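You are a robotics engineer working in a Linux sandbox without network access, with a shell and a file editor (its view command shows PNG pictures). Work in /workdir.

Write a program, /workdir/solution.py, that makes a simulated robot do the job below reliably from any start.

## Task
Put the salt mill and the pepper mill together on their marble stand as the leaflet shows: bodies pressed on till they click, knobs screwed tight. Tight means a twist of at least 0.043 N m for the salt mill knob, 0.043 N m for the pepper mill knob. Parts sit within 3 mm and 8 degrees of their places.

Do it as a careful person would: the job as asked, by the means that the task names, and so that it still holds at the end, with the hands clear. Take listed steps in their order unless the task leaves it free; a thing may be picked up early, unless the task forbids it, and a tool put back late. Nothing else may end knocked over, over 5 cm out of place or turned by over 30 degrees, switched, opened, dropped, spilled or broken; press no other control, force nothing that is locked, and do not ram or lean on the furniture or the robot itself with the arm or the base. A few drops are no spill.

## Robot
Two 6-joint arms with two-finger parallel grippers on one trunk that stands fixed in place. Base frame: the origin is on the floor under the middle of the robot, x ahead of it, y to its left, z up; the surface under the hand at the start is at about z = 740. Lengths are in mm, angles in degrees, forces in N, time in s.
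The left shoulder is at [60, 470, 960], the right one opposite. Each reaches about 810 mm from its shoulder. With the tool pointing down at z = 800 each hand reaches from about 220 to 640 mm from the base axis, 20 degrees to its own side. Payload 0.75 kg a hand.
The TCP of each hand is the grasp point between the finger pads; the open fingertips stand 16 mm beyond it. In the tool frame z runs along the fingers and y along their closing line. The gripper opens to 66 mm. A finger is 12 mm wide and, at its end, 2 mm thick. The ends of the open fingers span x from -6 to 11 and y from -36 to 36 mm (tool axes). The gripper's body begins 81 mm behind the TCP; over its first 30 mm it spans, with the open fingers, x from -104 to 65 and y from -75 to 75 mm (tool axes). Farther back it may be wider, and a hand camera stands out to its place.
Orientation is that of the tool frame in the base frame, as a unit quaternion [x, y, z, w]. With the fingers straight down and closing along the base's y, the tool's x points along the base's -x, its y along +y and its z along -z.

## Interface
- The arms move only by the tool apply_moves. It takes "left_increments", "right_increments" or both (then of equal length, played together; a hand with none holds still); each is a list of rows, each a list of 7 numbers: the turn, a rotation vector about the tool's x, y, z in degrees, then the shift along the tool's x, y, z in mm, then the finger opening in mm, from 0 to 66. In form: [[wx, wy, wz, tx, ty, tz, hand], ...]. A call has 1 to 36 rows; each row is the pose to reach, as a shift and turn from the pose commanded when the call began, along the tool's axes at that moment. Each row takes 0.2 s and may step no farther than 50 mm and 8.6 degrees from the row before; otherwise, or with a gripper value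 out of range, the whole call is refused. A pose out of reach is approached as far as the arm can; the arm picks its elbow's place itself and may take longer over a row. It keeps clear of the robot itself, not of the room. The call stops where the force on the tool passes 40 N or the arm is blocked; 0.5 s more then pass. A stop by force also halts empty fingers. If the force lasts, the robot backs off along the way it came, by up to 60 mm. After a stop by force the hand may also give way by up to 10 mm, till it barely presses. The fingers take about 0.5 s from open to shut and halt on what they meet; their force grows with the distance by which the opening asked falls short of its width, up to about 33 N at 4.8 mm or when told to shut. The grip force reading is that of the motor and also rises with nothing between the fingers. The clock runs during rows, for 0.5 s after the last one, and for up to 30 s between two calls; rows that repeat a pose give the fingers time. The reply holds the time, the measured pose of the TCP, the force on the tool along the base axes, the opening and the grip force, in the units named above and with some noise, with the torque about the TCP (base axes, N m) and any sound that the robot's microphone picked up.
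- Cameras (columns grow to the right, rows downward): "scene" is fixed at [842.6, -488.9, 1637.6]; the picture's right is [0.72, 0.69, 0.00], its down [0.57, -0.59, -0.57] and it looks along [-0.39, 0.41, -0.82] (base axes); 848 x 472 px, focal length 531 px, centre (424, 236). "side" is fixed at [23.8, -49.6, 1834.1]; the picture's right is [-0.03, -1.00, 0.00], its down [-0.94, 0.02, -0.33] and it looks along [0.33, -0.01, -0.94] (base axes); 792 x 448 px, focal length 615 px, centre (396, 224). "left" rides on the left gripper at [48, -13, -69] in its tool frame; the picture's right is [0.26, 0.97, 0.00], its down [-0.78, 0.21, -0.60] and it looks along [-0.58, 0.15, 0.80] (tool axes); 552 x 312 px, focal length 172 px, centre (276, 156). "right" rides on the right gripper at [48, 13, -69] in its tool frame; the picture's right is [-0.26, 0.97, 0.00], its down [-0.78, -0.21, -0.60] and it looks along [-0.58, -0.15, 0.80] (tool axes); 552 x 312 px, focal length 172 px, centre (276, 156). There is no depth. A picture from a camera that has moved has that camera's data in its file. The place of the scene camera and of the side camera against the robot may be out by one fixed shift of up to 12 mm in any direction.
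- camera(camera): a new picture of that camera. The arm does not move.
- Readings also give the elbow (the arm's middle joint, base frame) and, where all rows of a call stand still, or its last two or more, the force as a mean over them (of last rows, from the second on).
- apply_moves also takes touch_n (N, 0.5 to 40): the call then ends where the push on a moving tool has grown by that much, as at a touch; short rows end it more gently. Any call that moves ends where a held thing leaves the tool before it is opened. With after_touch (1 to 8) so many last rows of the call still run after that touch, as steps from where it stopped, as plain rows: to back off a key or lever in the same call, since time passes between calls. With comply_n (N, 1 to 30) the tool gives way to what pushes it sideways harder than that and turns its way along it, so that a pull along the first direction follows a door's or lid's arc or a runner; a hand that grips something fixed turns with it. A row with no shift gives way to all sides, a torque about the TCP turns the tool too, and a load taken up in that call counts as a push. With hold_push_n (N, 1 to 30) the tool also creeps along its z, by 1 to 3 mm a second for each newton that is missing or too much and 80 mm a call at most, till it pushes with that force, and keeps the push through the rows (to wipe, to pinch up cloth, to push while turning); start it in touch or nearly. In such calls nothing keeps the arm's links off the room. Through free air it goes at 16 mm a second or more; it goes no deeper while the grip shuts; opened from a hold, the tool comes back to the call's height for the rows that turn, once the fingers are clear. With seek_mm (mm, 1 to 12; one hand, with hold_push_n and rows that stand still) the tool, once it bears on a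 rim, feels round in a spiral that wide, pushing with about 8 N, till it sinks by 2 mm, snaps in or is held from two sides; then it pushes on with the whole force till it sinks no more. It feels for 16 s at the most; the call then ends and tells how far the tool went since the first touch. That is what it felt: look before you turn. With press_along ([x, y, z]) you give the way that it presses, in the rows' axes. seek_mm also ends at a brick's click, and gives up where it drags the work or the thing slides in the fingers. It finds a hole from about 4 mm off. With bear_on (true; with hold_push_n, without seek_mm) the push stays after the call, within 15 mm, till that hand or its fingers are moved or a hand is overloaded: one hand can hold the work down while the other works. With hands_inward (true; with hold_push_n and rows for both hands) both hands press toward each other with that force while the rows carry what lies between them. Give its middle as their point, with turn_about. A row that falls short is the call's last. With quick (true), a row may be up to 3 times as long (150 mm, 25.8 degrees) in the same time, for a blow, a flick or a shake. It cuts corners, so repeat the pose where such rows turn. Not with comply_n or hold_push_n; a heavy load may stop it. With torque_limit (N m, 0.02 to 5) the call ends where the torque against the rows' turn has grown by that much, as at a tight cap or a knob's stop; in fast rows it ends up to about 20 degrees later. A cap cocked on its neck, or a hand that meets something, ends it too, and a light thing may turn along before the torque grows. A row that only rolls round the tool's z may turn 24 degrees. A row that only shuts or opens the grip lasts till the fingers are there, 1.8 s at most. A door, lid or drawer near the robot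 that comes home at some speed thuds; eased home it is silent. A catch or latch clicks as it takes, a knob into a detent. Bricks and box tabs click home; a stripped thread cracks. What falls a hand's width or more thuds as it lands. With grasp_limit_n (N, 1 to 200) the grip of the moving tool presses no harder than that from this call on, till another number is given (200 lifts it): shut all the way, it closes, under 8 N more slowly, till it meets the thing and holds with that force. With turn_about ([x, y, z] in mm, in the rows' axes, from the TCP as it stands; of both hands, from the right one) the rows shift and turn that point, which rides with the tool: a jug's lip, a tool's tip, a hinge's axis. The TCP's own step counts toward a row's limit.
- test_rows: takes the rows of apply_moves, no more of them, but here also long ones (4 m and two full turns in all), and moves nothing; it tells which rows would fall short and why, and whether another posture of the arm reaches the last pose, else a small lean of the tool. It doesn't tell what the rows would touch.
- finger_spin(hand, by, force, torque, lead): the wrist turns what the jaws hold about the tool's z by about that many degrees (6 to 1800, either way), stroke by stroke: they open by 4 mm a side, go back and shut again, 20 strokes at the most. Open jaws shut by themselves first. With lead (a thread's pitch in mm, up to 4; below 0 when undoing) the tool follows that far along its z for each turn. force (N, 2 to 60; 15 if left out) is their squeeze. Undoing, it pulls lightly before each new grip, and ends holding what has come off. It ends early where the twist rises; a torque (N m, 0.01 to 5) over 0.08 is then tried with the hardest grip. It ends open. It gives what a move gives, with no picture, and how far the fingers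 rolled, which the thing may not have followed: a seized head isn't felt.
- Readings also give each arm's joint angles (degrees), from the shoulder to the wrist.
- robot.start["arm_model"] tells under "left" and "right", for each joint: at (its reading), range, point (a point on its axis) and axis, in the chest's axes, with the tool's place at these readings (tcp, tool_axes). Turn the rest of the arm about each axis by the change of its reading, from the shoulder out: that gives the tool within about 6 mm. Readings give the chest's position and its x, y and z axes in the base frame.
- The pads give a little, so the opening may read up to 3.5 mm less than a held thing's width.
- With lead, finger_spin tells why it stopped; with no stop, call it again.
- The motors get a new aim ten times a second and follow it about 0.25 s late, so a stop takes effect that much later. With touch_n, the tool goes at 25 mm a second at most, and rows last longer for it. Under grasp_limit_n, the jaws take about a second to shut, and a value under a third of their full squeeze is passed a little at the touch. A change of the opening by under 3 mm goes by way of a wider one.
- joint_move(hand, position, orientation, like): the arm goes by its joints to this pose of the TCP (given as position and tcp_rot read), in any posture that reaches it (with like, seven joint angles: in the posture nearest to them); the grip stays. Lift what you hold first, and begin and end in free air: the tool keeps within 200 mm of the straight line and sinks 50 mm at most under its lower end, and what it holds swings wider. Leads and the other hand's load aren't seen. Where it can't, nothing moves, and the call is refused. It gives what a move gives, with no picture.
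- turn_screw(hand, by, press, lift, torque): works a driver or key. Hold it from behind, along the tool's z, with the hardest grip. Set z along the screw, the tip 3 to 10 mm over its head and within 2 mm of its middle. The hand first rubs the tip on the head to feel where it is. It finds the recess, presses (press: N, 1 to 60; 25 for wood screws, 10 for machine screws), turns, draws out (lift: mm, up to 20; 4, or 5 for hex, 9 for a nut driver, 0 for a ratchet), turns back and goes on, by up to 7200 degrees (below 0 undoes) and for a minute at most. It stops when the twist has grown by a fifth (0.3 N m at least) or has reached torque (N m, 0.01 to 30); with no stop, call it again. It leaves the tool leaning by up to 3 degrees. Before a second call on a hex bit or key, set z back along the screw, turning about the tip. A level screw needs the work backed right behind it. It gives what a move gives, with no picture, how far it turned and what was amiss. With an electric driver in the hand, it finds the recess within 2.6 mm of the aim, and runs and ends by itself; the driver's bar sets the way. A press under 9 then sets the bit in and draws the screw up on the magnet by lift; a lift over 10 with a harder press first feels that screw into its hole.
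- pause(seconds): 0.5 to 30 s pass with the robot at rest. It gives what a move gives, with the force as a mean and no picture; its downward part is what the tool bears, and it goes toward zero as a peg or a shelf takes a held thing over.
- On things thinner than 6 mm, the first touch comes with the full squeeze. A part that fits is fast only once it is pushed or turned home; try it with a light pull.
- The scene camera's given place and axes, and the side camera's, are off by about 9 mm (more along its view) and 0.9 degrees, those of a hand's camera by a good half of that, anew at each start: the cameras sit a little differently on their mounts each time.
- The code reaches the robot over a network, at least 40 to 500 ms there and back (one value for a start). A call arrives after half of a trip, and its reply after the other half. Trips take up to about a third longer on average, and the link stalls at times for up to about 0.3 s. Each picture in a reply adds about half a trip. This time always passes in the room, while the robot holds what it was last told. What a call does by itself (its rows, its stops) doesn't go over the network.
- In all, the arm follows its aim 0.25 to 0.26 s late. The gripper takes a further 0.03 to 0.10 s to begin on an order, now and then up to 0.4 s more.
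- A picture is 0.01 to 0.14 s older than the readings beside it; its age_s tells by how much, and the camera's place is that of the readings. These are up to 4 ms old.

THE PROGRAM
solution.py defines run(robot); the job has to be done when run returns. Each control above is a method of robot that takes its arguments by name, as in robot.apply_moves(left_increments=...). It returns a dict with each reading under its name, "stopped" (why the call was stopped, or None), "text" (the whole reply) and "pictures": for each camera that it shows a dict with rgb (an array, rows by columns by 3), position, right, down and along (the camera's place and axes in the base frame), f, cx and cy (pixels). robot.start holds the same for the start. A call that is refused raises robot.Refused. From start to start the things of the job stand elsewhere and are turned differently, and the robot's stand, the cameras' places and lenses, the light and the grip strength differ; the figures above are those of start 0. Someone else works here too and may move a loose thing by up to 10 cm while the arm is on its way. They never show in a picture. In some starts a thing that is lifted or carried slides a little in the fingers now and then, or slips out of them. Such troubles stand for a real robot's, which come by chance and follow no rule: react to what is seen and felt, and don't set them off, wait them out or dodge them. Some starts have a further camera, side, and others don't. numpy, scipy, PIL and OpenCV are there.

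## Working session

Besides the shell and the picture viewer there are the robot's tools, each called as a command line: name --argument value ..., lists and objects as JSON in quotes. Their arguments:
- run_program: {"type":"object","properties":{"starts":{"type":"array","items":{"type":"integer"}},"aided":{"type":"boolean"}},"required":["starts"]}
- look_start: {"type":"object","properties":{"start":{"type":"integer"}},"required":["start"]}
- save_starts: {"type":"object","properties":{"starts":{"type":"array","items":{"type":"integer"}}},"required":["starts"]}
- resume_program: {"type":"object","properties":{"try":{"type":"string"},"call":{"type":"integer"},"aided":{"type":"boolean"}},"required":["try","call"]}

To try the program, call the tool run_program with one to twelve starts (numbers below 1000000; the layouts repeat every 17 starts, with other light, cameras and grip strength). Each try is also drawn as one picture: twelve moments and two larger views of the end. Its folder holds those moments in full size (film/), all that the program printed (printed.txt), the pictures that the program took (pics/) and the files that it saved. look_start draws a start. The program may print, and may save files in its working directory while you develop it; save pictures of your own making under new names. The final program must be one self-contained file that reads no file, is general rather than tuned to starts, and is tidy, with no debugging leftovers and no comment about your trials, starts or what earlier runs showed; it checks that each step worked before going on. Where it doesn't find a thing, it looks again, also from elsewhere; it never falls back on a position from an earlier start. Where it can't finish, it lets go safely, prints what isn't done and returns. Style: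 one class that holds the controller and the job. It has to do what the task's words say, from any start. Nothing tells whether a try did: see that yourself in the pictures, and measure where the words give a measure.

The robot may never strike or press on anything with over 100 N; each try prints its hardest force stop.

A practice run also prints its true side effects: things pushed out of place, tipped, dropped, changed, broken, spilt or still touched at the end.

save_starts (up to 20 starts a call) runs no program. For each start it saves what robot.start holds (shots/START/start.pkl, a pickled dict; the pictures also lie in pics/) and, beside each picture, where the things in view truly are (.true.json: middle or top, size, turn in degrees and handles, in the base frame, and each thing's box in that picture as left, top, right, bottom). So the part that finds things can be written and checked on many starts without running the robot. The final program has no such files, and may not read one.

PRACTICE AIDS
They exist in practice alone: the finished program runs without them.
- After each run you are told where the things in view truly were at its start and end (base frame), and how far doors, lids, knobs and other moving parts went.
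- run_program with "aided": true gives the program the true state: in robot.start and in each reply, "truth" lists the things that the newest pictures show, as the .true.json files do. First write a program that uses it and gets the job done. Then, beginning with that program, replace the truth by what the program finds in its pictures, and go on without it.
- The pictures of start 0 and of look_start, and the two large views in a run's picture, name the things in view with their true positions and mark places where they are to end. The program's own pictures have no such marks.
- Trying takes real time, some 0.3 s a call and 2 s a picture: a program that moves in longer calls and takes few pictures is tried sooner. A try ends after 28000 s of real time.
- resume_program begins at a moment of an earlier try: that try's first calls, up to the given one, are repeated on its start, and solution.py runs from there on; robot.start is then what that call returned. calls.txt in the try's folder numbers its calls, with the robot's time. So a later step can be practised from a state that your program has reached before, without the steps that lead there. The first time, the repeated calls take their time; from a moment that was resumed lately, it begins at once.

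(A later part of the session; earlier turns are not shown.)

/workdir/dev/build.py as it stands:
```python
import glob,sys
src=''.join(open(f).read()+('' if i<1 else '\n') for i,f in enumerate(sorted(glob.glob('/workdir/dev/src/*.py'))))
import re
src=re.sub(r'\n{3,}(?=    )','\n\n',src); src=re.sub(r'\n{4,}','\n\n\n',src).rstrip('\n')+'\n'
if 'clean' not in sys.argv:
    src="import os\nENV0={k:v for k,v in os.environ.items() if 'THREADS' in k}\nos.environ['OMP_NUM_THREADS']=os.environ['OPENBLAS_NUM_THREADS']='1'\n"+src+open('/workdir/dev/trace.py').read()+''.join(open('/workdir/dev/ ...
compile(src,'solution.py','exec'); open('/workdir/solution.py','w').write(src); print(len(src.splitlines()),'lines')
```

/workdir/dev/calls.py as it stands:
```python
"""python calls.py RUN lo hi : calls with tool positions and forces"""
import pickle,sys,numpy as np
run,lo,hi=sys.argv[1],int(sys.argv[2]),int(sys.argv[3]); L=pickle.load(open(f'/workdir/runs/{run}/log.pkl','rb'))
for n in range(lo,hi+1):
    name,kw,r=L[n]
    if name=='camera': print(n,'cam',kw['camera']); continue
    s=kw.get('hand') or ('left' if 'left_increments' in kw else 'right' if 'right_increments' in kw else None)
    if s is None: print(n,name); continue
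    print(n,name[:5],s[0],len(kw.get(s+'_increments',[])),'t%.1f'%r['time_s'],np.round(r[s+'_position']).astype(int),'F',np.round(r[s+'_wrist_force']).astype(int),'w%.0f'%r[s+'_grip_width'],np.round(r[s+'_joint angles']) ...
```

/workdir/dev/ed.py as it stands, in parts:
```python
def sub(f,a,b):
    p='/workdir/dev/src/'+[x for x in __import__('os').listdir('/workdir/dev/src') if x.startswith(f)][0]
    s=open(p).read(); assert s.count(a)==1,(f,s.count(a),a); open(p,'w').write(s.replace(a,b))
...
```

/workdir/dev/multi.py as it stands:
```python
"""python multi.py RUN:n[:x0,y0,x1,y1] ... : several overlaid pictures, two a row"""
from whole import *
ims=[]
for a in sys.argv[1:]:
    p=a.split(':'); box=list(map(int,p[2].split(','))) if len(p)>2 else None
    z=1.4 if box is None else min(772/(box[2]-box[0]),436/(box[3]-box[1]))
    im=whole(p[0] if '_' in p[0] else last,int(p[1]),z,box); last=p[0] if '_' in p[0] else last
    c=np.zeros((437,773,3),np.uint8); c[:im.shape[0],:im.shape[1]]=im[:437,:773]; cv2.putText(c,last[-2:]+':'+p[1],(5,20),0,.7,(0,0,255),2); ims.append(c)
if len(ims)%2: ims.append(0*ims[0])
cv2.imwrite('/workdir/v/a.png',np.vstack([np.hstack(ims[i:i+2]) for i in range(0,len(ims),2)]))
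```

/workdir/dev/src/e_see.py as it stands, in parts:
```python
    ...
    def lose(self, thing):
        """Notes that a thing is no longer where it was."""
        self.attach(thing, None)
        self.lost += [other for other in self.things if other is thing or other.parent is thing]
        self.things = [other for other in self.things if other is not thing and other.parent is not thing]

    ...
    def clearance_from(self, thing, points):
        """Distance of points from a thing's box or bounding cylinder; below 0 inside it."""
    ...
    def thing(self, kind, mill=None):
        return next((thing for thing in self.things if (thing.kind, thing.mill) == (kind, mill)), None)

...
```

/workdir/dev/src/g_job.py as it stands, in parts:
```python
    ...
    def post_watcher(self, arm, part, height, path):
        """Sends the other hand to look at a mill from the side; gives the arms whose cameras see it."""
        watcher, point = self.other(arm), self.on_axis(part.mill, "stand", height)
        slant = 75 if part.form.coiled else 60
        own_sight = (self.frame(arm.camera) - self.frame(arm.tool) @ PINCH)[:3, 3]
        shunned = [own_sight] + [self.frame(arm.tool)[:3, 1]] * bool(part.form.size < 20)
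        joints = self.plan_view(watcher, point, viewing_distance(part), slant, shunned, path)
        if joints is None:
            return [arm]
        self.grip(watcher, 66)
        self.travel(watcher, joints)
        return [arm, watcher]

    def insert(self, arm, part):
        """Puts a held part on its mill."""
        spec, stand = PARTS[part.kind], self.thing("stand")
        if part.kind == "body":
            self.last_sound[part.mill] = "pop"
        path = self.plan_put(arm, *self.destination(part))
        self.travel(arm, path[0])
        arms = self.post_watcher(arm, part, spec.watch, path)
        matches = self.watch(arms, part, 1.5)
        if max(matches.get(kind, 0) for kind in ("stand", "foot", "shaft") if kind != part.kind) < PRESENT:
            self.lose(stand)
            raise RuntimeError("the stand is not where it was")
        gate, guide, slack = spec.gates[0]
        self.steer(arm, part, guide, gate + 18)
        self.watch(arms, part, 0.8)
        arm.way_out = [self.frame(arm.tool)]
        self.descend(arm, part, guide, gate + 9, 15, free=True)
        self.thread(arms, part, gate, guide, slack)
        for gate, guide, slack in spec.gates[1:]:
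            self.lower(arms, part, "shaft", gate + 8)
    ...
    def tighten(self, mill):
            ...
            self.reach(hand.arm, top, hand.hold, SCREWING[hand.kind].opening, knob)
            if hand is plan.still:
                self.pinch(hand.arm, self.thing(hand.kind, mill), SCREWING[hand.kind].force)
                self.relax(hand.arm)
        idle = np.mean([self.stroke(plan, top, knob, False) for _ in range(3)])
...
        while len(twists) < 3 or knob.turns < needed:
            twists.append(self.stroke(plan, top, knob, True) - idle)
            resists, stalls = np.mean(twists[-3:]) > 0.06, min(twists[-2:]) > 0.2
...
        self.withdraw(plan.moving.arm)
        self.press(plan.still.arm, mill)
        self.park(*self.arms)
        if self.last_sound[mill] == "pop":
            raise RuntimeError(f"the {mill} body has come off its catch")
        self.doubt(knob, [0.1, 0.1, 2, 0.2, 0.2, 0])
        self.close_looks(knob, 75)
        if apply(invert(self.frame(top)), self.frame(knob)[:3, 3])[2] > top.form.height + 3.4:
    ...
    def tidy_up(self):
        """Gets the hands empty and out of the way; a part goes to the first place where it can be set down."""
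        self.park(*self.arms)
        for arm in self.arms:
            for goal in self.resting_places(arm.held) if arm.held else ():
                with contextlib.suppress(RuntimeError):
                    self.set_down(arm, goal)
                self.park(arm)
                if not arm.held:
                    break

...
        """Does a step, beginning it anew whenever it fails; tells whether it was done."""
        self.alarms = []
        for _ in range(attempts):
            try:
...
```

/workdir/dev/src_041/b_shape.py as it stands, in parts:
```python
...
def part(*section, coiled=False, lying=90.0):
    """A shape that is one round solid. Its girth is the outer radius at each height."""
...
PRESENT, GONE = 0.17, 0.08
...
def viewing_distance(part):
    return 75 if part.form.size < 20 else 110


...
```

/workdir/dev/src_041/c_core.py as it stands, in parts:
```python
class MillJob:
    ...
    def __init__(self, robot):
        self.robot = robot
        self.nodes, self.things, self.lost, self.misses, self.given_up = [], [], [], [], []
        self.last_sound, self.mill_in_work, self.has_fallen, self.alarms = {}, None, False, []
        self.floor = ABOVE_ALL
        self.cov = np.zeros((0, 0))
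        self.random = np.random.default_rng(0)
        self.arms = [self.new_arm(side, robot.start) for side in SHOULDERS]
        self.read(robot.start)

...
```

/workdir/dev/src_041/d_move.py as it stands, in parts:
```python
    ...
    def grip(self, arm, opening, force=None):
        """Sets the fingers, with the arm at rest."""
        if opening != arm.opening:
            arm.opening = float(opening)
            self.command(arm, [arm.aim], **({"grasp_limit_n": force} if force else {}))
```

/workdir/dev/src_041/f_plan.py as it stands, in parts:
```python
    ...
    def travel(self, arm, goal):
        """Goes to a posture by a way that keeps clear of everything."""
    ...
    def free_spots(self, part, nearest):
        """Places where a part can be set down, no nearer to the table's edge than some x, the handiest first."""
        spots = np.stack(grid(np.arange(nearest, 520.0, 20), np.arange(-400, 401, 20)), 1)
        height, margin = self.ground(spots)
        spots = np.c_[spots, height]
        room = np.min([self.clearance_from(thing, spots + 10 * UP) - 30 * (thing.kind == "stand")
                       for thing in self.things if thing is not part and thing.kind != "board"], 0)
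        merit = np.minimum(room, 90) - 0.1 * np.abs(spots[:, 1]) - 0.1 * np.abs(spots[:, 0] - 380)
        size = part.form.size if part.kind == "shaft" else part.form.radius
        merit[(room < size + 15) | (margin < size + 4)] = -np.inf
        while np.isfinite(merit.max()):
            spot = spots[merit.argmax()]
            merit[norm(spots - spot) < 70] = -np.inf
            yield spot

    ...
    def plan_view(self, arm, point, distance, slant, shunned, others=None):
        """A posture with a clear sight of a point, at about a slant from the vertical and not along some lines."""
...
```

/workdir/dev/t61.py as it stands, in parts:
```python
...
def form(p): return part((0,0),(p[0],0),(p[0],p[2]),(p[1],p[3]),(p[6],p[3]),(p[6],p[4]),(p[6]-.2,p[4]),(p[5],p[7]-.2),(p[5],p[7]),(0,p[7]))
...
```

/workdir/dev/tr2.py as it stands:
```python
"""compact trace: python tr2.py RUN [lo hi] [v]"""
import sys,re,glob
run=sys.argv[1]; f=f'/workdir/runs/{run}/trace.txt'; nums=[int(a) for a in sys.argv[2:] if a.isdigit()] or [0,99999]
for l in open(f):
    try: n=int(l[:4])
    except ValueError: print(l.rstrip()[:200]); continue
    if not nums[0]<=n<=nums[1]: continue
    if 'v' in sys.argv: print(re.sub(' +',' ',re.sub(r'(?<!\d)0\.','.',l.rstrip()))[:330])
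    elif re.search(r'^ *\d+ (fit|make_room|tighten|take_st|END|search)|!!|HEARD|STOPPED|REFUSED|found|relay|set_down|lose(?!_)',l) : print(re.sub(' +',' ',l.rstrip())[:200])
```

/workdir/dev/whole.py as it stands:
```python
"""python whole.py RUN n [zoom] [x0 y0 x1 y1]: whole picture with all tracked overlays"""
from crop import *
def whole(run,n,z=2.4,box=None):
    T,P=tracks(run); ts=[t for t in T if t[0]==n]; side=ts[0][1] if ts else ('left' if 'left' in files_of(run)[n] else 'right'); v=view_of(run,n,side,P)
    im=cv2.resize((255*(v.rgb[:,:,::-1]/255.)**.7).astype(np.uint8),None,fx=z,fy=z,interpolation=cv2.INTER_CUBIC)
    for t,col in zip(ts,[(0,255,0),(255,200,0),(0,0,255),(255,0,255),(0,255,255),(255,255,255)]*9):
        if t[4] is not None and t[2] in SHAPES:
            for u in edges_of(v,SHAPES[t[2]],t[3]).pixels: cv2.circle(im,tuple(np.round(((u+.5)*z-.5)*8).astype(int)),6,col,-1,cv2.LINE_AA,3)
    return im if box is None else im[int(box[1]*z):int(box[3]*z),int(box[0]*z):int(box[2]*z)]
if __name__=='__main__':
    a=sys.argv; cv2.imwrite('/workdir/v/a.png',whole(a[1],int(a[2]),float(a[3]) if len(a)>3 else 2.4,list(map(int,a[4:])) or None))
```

```bash
cd /workdir/dev; python calls.py 041_start150 1111 1128 | cut -c1-200; ls /workdir/runs/041_start150/pics | wc -l; python multi.py 041_start150:1115 x:1121 x:1127 x:1239 x:1245 x:1249 x:1251 x:1254 x:1258 2>&1 | tail -3; python tr2.py 041_start150 1415 1520 v | cut -c1-200 | head -24; grep -c NOVIEW /workdir/runs/04[01]*/trace.txt | head -0; for r in /workdir/runs/04[01]*; do grep -A1 " insert " $r/trace.txt | grep -B1 NOVIEW | grep insert | sed "s|^|$(basename $r) |"; done
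```

```text
1111 cam right
1112 joint r 0 t1736.0 [ 491 -118 1020] F [ 3  3 -6] w50 [ 52  28   0  67 -40  72  95] [ 492 -117 1047]  
1113 joint r 0 t1737.5 [ 444   64 1035] F [-10 -18  -4] w50 [ 63  36   0  55 -38  50  58] [ 448   65 1049]  
1114 pause
1115 cam right
1116 joint r 0 t1742.7 [ 275 -467 1042] F [8 1 3] w50 [ -1 -28   0 120   2  86   4] [ 273 -467 1044]  
1117 pause
1118 joint r 0 t1747.0 [373   2 859] F [ -5 -17   2] w50 [ 72  49   0  65 -53  73 112] [377   6 870]  
1119 pause
1120 cam right
1121 apply r 4 t1750.5 [375   5 849] F [-2  1 11] w50 [ 72  51   0  64 -55  73 115] []  
1122 apply r 2 t1751.9 [373   5 835] F [-1  3  9] w47 [ 72  52   0  65 -55  72 116] []  
1123 apply r 1 t1753.1 [370   5 829] F [-5 -5  8] w46 [ 73  53   0  65 -55  71 116] []  
1124 apply r 1 t1754.2 [370   5 829] F [-2 -5  3] w46 [ 73  53   0  65 -55  71 116] []  
1125 apply r 1 t1755.3 [371   5 828] F [1 3 1] w65 [ 72  53   0  65 -54  71 116] []  
1126 apply r 9 t1758.0 [319  19 872] F [ 0  0 -7] w65 [ 78  49   0  64 -52  79 115] []  
1127 cam right
1128 joint r 0 t1761.1 [ 276 -466 1039] F [8 1 4] w65 [  0 -28   0 121   2  86   5] [ 274 -466 1042]  
1366
    T,P=tracks(run); ts=[t for t in T if t[0]==n]; side=ts[0][1] if ts else ('left' if 'left' in files_of(run)[n] else 'right'); v=view_of(run,n,side,P)
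                                                                                                 ~~~~~~~~~~~~~^^^
KeyError: 1121
1415 lose Pbody
1415 found Pbod.22/91 missing []
1415 . noplan
1415 relay Pbody [t2250 r2829 c541]
1415 . noplan
1415 . noplan
1415 . noplan
1415 . noplan
1415 . noplan
1415 . noplan
1415 . noplan
1415 . noplan
1415 . plan r t90 o65 c4.7
1415 . plan r t50 o65 c2.7
1415 pick Pbody
1428 . r:Pbod.34 r:Pbus.64 r:Pbod.66 r:Pbod.36 w49.6
1431 . r:Pbod.20
1431 set_down right
1442 . r:Pbod.49 r:Pbod.80 r:Pbus.48
1444 . plan r t50 o65 c2.9
1444 pick Pbody [t2321 r2914 c559]
1456 . r:Pbod.63 r:Pbus.41 r:Pbod.18 r:Pbod.09 w50.0
1459 . r:Pbod.39
1459 insert right Pbody [t2340 r2937 c560]
040_start119  408  insert right Sring [t592 r1332 c188]
040_start121  518  insert right Pring [t693 r1821 c204]
040_start122  454  insert right Pring [t662 r1773 c265]
040_start124  384  insert right Sring [t594 r919 c155]
040_start127  398  insert left Pring [t513 r1136 c133]
040_start128  432  insert left Sring [t631 r1709 c171]
040_start128  479  insert right Pring [t689 r1778 c178]
040_start130  923  insert left Sbush [t1186 r1946 c244]
040_start133  404  insert left Sring [t541 r892 c177]
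041_start136  370  insert right Sring [t443 r676 c118]
041_start138  236  insert right Pfoot [t366 r778 c113]
041_start138  467  insert right Pring [t646 r1168 c175]
041_start139  610  insert right Pspring [t754 r1366 c193]
041_start140  610  insert left Sspring [t784 r1138 c160]
041_start144  409  insert left Pring [t664 r1225 c138]
041_start144  454  insert left Sspring [t728 r1289 c145]
041_start147  467  insert left Sspring [t666 r1220 c146]
041_start150 1111  insert right Pbody [t1734 r2273 c387]
041_start150 1254  insert right Pbody [t1995 r2570 c471]
```

```bash
cd /workdir/dev; cat > e73.py <<'EOF'
from ed import *
sub('c_core','''self.has_fallen, self.alarms = {}, None, False, []
''','''self.has_fallen, self.alarms = {}, None, False, []
        self.stand_astray = False
''')
sub('g_job','''        if max(matches.get(kind, 0) for kind in ("stand", "foot", "shaft") if kind != part.kind) < PRESENT:
            self.lose(stand)
            raise''','''        landmarks = [matches[kind] for kind in ("stand", "foot", "shaft") if kind in matches and kind != part.kind]
        if landmarks and max(landmarks) < PRESENT:
            self.stand_astray = True
            raise''')
sub('g_job','''        """Gets the hands empty and out of the way; a part goes to the first place where it can be set down."""
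''','''        """Gets the hands empty and out of the way; a part goes to the first place where it can be set down.

        A stand that has been moved counts as an obstacle until then.
        """
''')
sub('g_job','''                if not arm.held:
                    break

''','''                if not arm.held:
                    break
        if self.stand_astray:
            self.stand_astray = False
            self.lose(self.thing("stand"))

''')
sub('f_plan','''        size = part.form.size if part.kind == "shaft"''','''        if self.stand_astray:
            merit -= np.maximum(150 - self.clearance_from(self.thing("stand"), spots), 0)
        size = part.form.size if part.kind == "shaft"''')
sub('g_job','''        joints = self.plan_view(watcher, point, viewing_distance(part), slant, shunned, path)
        if joints is None:
            return [arm]
        self.grip(watcher, 66)
        self.travel(watcher, joints)
        return [arm, watcher]
''','''        for farther in (0, 50, 100) if part.kind in ("body", "top") else (0,):
            joints = self.plan_view(watcher, point, viewing_distance(part) + farther, slant, shunned, path)
            if joints is not None:
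                self.grip(watcher, 66)
                self.travel(watcher, joints)
                return [arm, watcher]
        return [arm]
''')
sub('g_job','''min(twists[-2:]) > 0.2
''','''min(twists[-2:]) > 0.18 + max(np.median(twists), 0)
''')
EOF
python e73.py; python build.py clean; python lint.py; grep -n "self.lose(" src/*.py; sed -n '/def tighten/,/def run/p' src/g_job.py
```

```text
2384 lines
undefined attrs set() unused {'__init__', 'run'}
unused globals set()
long []
src/d_move.py:44:                self.lose(part)
src/e_see.py:131:        self.lose(thing)
src/g_job.py:87:                self.lose(part)
src/g_job.py:129:            self.lose(thing)
src/g_job.py:234:            self.lose(part)
src/g_job.py:433:            self.lose(part)
src/g_job.py:474:            self.lose(part)
src/g_job.py:586:            self.lose(self.thing("stand"))
    def tighten(self, mill):
        """Screws a knob down in strokes against the mill's top, until it has run out of thread and resists."""
        self.locate("stand", None)
        if not self.thing("knob", mill):
            self.fit("knob", mill)
        top, knob = self.thing("top", mill), self.thing("knob", mill)
        plan = self.plan_screwing(top)
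        for hand in (plan.still, plan.moving):
            self.grip(hand.arm, SCREWING[hand.kind].opening)
            self.travel(hand.arm, hand.joints)
            self.watch([hand.arm], knob)
            self.reach(hand.arm, top, hand.hold, SCREWING[hand.kind].opening, knob)
            if hand is plan.still:
                self.pinch(hand.arm, self.thing(hand.kind, mill), SCREWING[hand.kind].force)
                self.relax(hand.arm)
        idle = np.mean([self.stroke(plan, top, knob, False) for _ in range(3)])
        twists, needed, most = [], np.inf, max(knob.turns + 3, THREAD_TURNS + 5.6)
        while len(twists) < 3 or knob.turns < needed:
            twists.append(self.stroke(plan, top, knob, True) - idle)
            resists, stalls = np.mean(twists[-3:]) > 0.06, min(twists[-2:]) > 0.18 + max(np.median(twists), 0)
            needed = THREAD_TURNS if stalls else THREAD_TURNS + 1.6 if resists else most
        self.withdraw(plan.moving.arm)
        self.press(plan.still.arm, mill)
        self.park(*self.arms)
        if self.last_sound[mill] == "pop":
            raise RuntimeError(f"the {mill} body has come off its catch")
        self.doubt(knob, [0.1, 0.1, 2, 0.2, 0.2, 0])
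        self.close_looks(knob, 75)
        if apply(invert(self.frame(top)), self.frame(knob)[:3, 3])[2] > top.form.height + 3.4:
            raise RuntimeError(f"the {mill} knob has not gone down")

    # ------------------------------------------------------------ the job

    def tidy_up(self):
        """Gets the hands empty and out of the way; a part goes to the first place where it can be set down.

        A stand that has been moved counts as an obstacle until then.
        """
        self.park(*self.arms)
        for arm in self.arms:
            for goal in self.resting_places(arm.held) if arm.held else ():
                with contextlib.suppress(RuntimeError):
                    self.set_down(arm, goal)
                self.park(arm)
                if not arm.held:
                    break
        if self.stand_astray:
            self.stand_astray = False
            self.lose(self.thing("stand"))

    def persist(self, name, step, *arguments, attempts=12):
        """Does a step, beginning it anew whenever it fails; tells whether it was done."""
        self.alarms = []
        for _ in range(attempts):
            try:
                self.tidy_up()
                step(*arguments)
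                return True
            except (RuntimeError, self.robot.Refused) as trouble:
                print(f"{name}: {trouble}.")
        return False

    def run(self):
```

```bash
cd /workdir/dev; sed -n 40,215p src/a_geom.py
```

```text
    i, j = (axis + 1) % 3, (axis + 2) % 3
    out = np.zeros(angle.shape + (3, 3))
    out[..., axis, axis] = 1
    out[..., i, i] = out[..., j, j] = np.cos(angle)
    out[..., j, i] = np.sin(angle)
    out[..., i, j] = -out[..., j, i]
    return out


def pose(place=(0, 0, 0), axes=np.eye(3)):
    place = np.asarray(place, float)
    out = np.zeros(np.broadcast_shapes(place.shape[:-1], axes.shape[:-2]) + (4, 4))
    out[..., :3, :3], out[..., :3, 3], out[..., 3, 3] = axes, place, 1
    return out


def invert(frame):
    axes = np.swapaxes(frame[..., :3, :3], -1, -2)
    return pose(-(axes @ frame[..., :3, 3:])[..., 0], axes)


def apply(frame, points):
    """Points given in a frame (or in each of several), in the parent's coordinates."""
    points = np.asarray(points)
    if points.ndim == 1:
        return frame[..., :3, :3] @ points + frame[..., :3, 3]
    return points @ np.swapaxes(frame[..., :3, :3], -1, -2) + frame[..., None, :3, 3]


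def shifted(frame, shift):
    """A pose moved along the base axes."""
    return pose(shift) @ frame


def twist(step):
    """The pose of a small step: three shifts and three turns."""
    return pose(step[..., :3], turn(step[..., 3:]))


def twist_of(frame):
    return np.r_[frame[:3, 3], turn_of(frame[:3, :3])]


def carry_over(frame):
    """Matrix that takes a small step of a parent to the step that a frame fixed in it makes."""
    back = frame[:3, :3].T
    out = np.zeros((6, 6))
    out[:3, :3] = out[3:, 3:] = back
    out[:3, 3:] = back @ np.cross(np.eye(3), frame[:3, 3]).T * RAD
    return out


def norm(vectors):
    return np.sqrt((np.asarray(vectors) ** 2).sum(-1))


def unit(vectors):
    return vectors / (norm(vectors)[..., None] + 1e-12)


def lean(frame):
    """Angle between the z of a pose and the vertical."""
    return np.arccos(np.clip(frame[..., 2, 2], -1, 1)) / RAD


def upright(frame):
    """The smallest rotation that stands the z of a pose upright."""
    return turn(unit(np.cross(frame[:3, 2] + [1e-9, 0, 0], UP)) * lean(frame))


def pointing(heading, tilt):
    """Tool axes with the fingers down, raised by the tilt towards the heading."""
    return about(2, heading) @ about(1, 180 - np.asarray(tilt, float))


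def grid(*axes):
    """All combinations of some values, as one flat array for each."""
    return [a.ravel() for a in np.meshgrid(*axes, indexing="ij")]


# ---------------------------------------------------------------- arms

SHOULDERS = {"left": np.array([60.0, 470.0, 960.0]), "right": np.array([60.0, -470.0, 960.0])}
UPPER_ARM, FOREARM, HAND = 305.94, 300.0, 199.6
# Joints: waist, shoulder, elbow, forearm roll, wrist pitch, hand roll.
JOINT_LOW = np.array([-175, -92.7, -9.3, -175, -105, -175])
JOINT_HIGH = np.array([175, 81.3, 166.7, 175, 126, 175])
JOINT_ZERO = np.array([0, 11.31, -11.31, 0, 0, 0])
JOINT_SIGN = {"left": np.array([-1, 1, 1, -1, 1, -1]), "right": np.ones(6)}


def chain(side, joints):
    """Tool pose, the places of elbow and wrist, and the joints' axes."""
    waist, shoulder, elbow, roll, pitch, spin = np.moveaxis(joints, -1, 0)
    base = about(2, waist)
    fore = base @ about(1, shoulder + elbow - 90) @ about(0, roll)
    axes = fore @ about(1, pitch) @ about(0, spin) @ about(1, 90)
    middle = SHOULDERS[side] + UPPER_ARM * (base @ about(1, shoulder))[..., 2]
    wrist = middle + FOREARM * fore[..., 0]
    hinges = [base[..., 2], base[..., 1], base[..., 1], fore[..., 0], fore[..., 1], axes[..., 2]]
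    return Record(tool=pose(wrist + HAND * axes[..., 2], axes), elbow=middle, wrist=wrist,
                  hinges=np.stack(hinges, -2))


def jacobian(side, joints, point):
    """How a point on the tool shifts and the tool turns, in base axes, for a degree of each joint."""
    arm = chain(side, joints)
    pivots = np.array([SHOULDERS[side]] * 2 + [arm.elbow] + [arm.wrist] * 3)
    return np.vstack([np.cross(arm.hinges, point - pivots).T * RAD, arm.hinges.T])


def solve(side, tool, bend):
    """Joint angles for tool poses, with the wrist bent down (1) or up (-1), and the arm's stretch."""
    axes = tool[..., :3, :3]
    wrist = tool[..., :3, 3] - HAND * axes[..., 2] - SHOULDERS[side]
    out, height, stretch = norm(wrist[..., :2]), wrist[..., 2], norm(wrist)
    waist = np.arctan2(wrist[..., 1], wrist[..., 0]) / RAD
    cosine = (UPPER_ARM ** 2 + stretch ** 2 - FOREARM ** 2) / (2 * UPPER_ARM * stretch)
    shoulder = np.arctan2(out, height) - np.arccos(np.clip(cosine, -1, 1))
    slope = np.arctan2(UPPER_ARM * np.cos(shoulder) - height, out - UPPER_ARM * np.sin(shoulder))
    m = about(1, -slope / RAD) @ about(2, -waist) @ axes @ about(1, -90)
    angles = [waist * RAD, shoulder, slope - shoulder + np.pi / 2,
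              np.arctan2(bend * m[..., 1, 0], -bend * m[..., 2, 0]),
              bend * np.arccos(np.clip(m[..., 0, 0], -1, 1)),
              np.arctan2(bend * m[..., 0, 1], bend * m[..., 0, 2])]
    return np.stack(angles, -1) / RAD, stretch


def joint_lag(side, joints):
    """Reading less command of each joint, when it has risen and when it has fallen."""
    arm = chain(side, joints)
    out = about(2, joints[0])[:, 0]
    upper, fore, hand = np.sin(joints[1] * RAD), arm.hinges[3] @ out, arm.hinges[5] @ out
    shoulder, elbow = 0.35 * upper + 0.35 * fore + 0.1 * hand, 0.8 * fore + 0.2 * hand
    pitch, roll = 0.3 * np.cross(arm.hinges[5], -UP) @ arm.hinges[4:2:-1].T
    return np.array([[-0.1, 0.7 * shoulder - 0.14, 0.2 * elbow - 0.08, roll - 0.12, pitch - 0.07, -0.1],
                     [0.1, 3.4 * shoulder - 0.2, 0.8 * elbow, roll + 0.12, pitch + 0.07, 0.1]])


def strain(joints, stretch):
    """How awkward a posture is; infinite if the arm cannot work in it."""
    room, pitch = np.minimum(joints - JOINT_LOW, JOINT_HIGH - joints).min(-1), joints[..., 4]
    cost = (np.maximum(stretch - 540, 0) / 40) ** 3 + (np.maximum(35 - np.abs(pitch), 0) / 12) ** 2
    cost += (np.maximum(18 - room, 0) / 10) ** 2 + 0.7 * (pitch < 0) + (joints[..., 3] / 110) ** 2
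    return np.where((room > 3) & (stretch < 601) & (np.abs(pitch) > 12), cost, np.inf)


def swept(start, end):
    """The postures that an arm may pass between two others. A shoulder that rises trails behind."""
    shares = np.linspace(0, 1, int(norm((end - start) / [1.5, 1.5, 2, 5, 5, 8])) + 2)
    even, rise = start + np.outer(shares, end - start), start[1] - end[1]
    trail = np.minimum(rise * shares, (2.4 + 0.05 * rise) * (1 - shares))
    return np.r_[even + np.outer(trail, IS_SHOULDER), even] if rise > 0 else even


IS_SHOULDER = np.arange(6) == 1
LANDING_SPREAD = np.array([0.06, 0.11, 0.25, 0.25, 0.25, 0.25])
LAG_SPREAD = np.array([0.04, 0.25, 0.2, 0.1, 0.15, 0.1])
PLAY_LIMIT = np.array([0.4, 1.2, 0.8, 0.6, 0.6, 0.6])
JOINT_SPREAD = np.array([1.3, 0.7, 0.8, 2.3, 1.6, 2.3])
BASE_SPREAD = np.array([1.5, 1.5, 1.5, 0.35, 0.35, 0.1])
FLEX_SPREAD = np.array([0.9, 0.9, 0.9, 0.2, 0.2, 0.2])
READING_SPREAD = np.array([0.15, 0.15, 0.15, 0.05, 0.05, 0.05])
FLEX_RANGE = np.array([60, 40, 40, 90, 90, 120])
MOUNT_SPREAD = np.array([3.2, 3.2, 7.5, 0.45, 0.45, 0.45])


def camera_pose(picture):
    axes = np.array([picture["right"], picture["down"], picture["along"]]).T
    return pose(picture["position"], Rotation.from_matrix(axes).as_matrix())
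```

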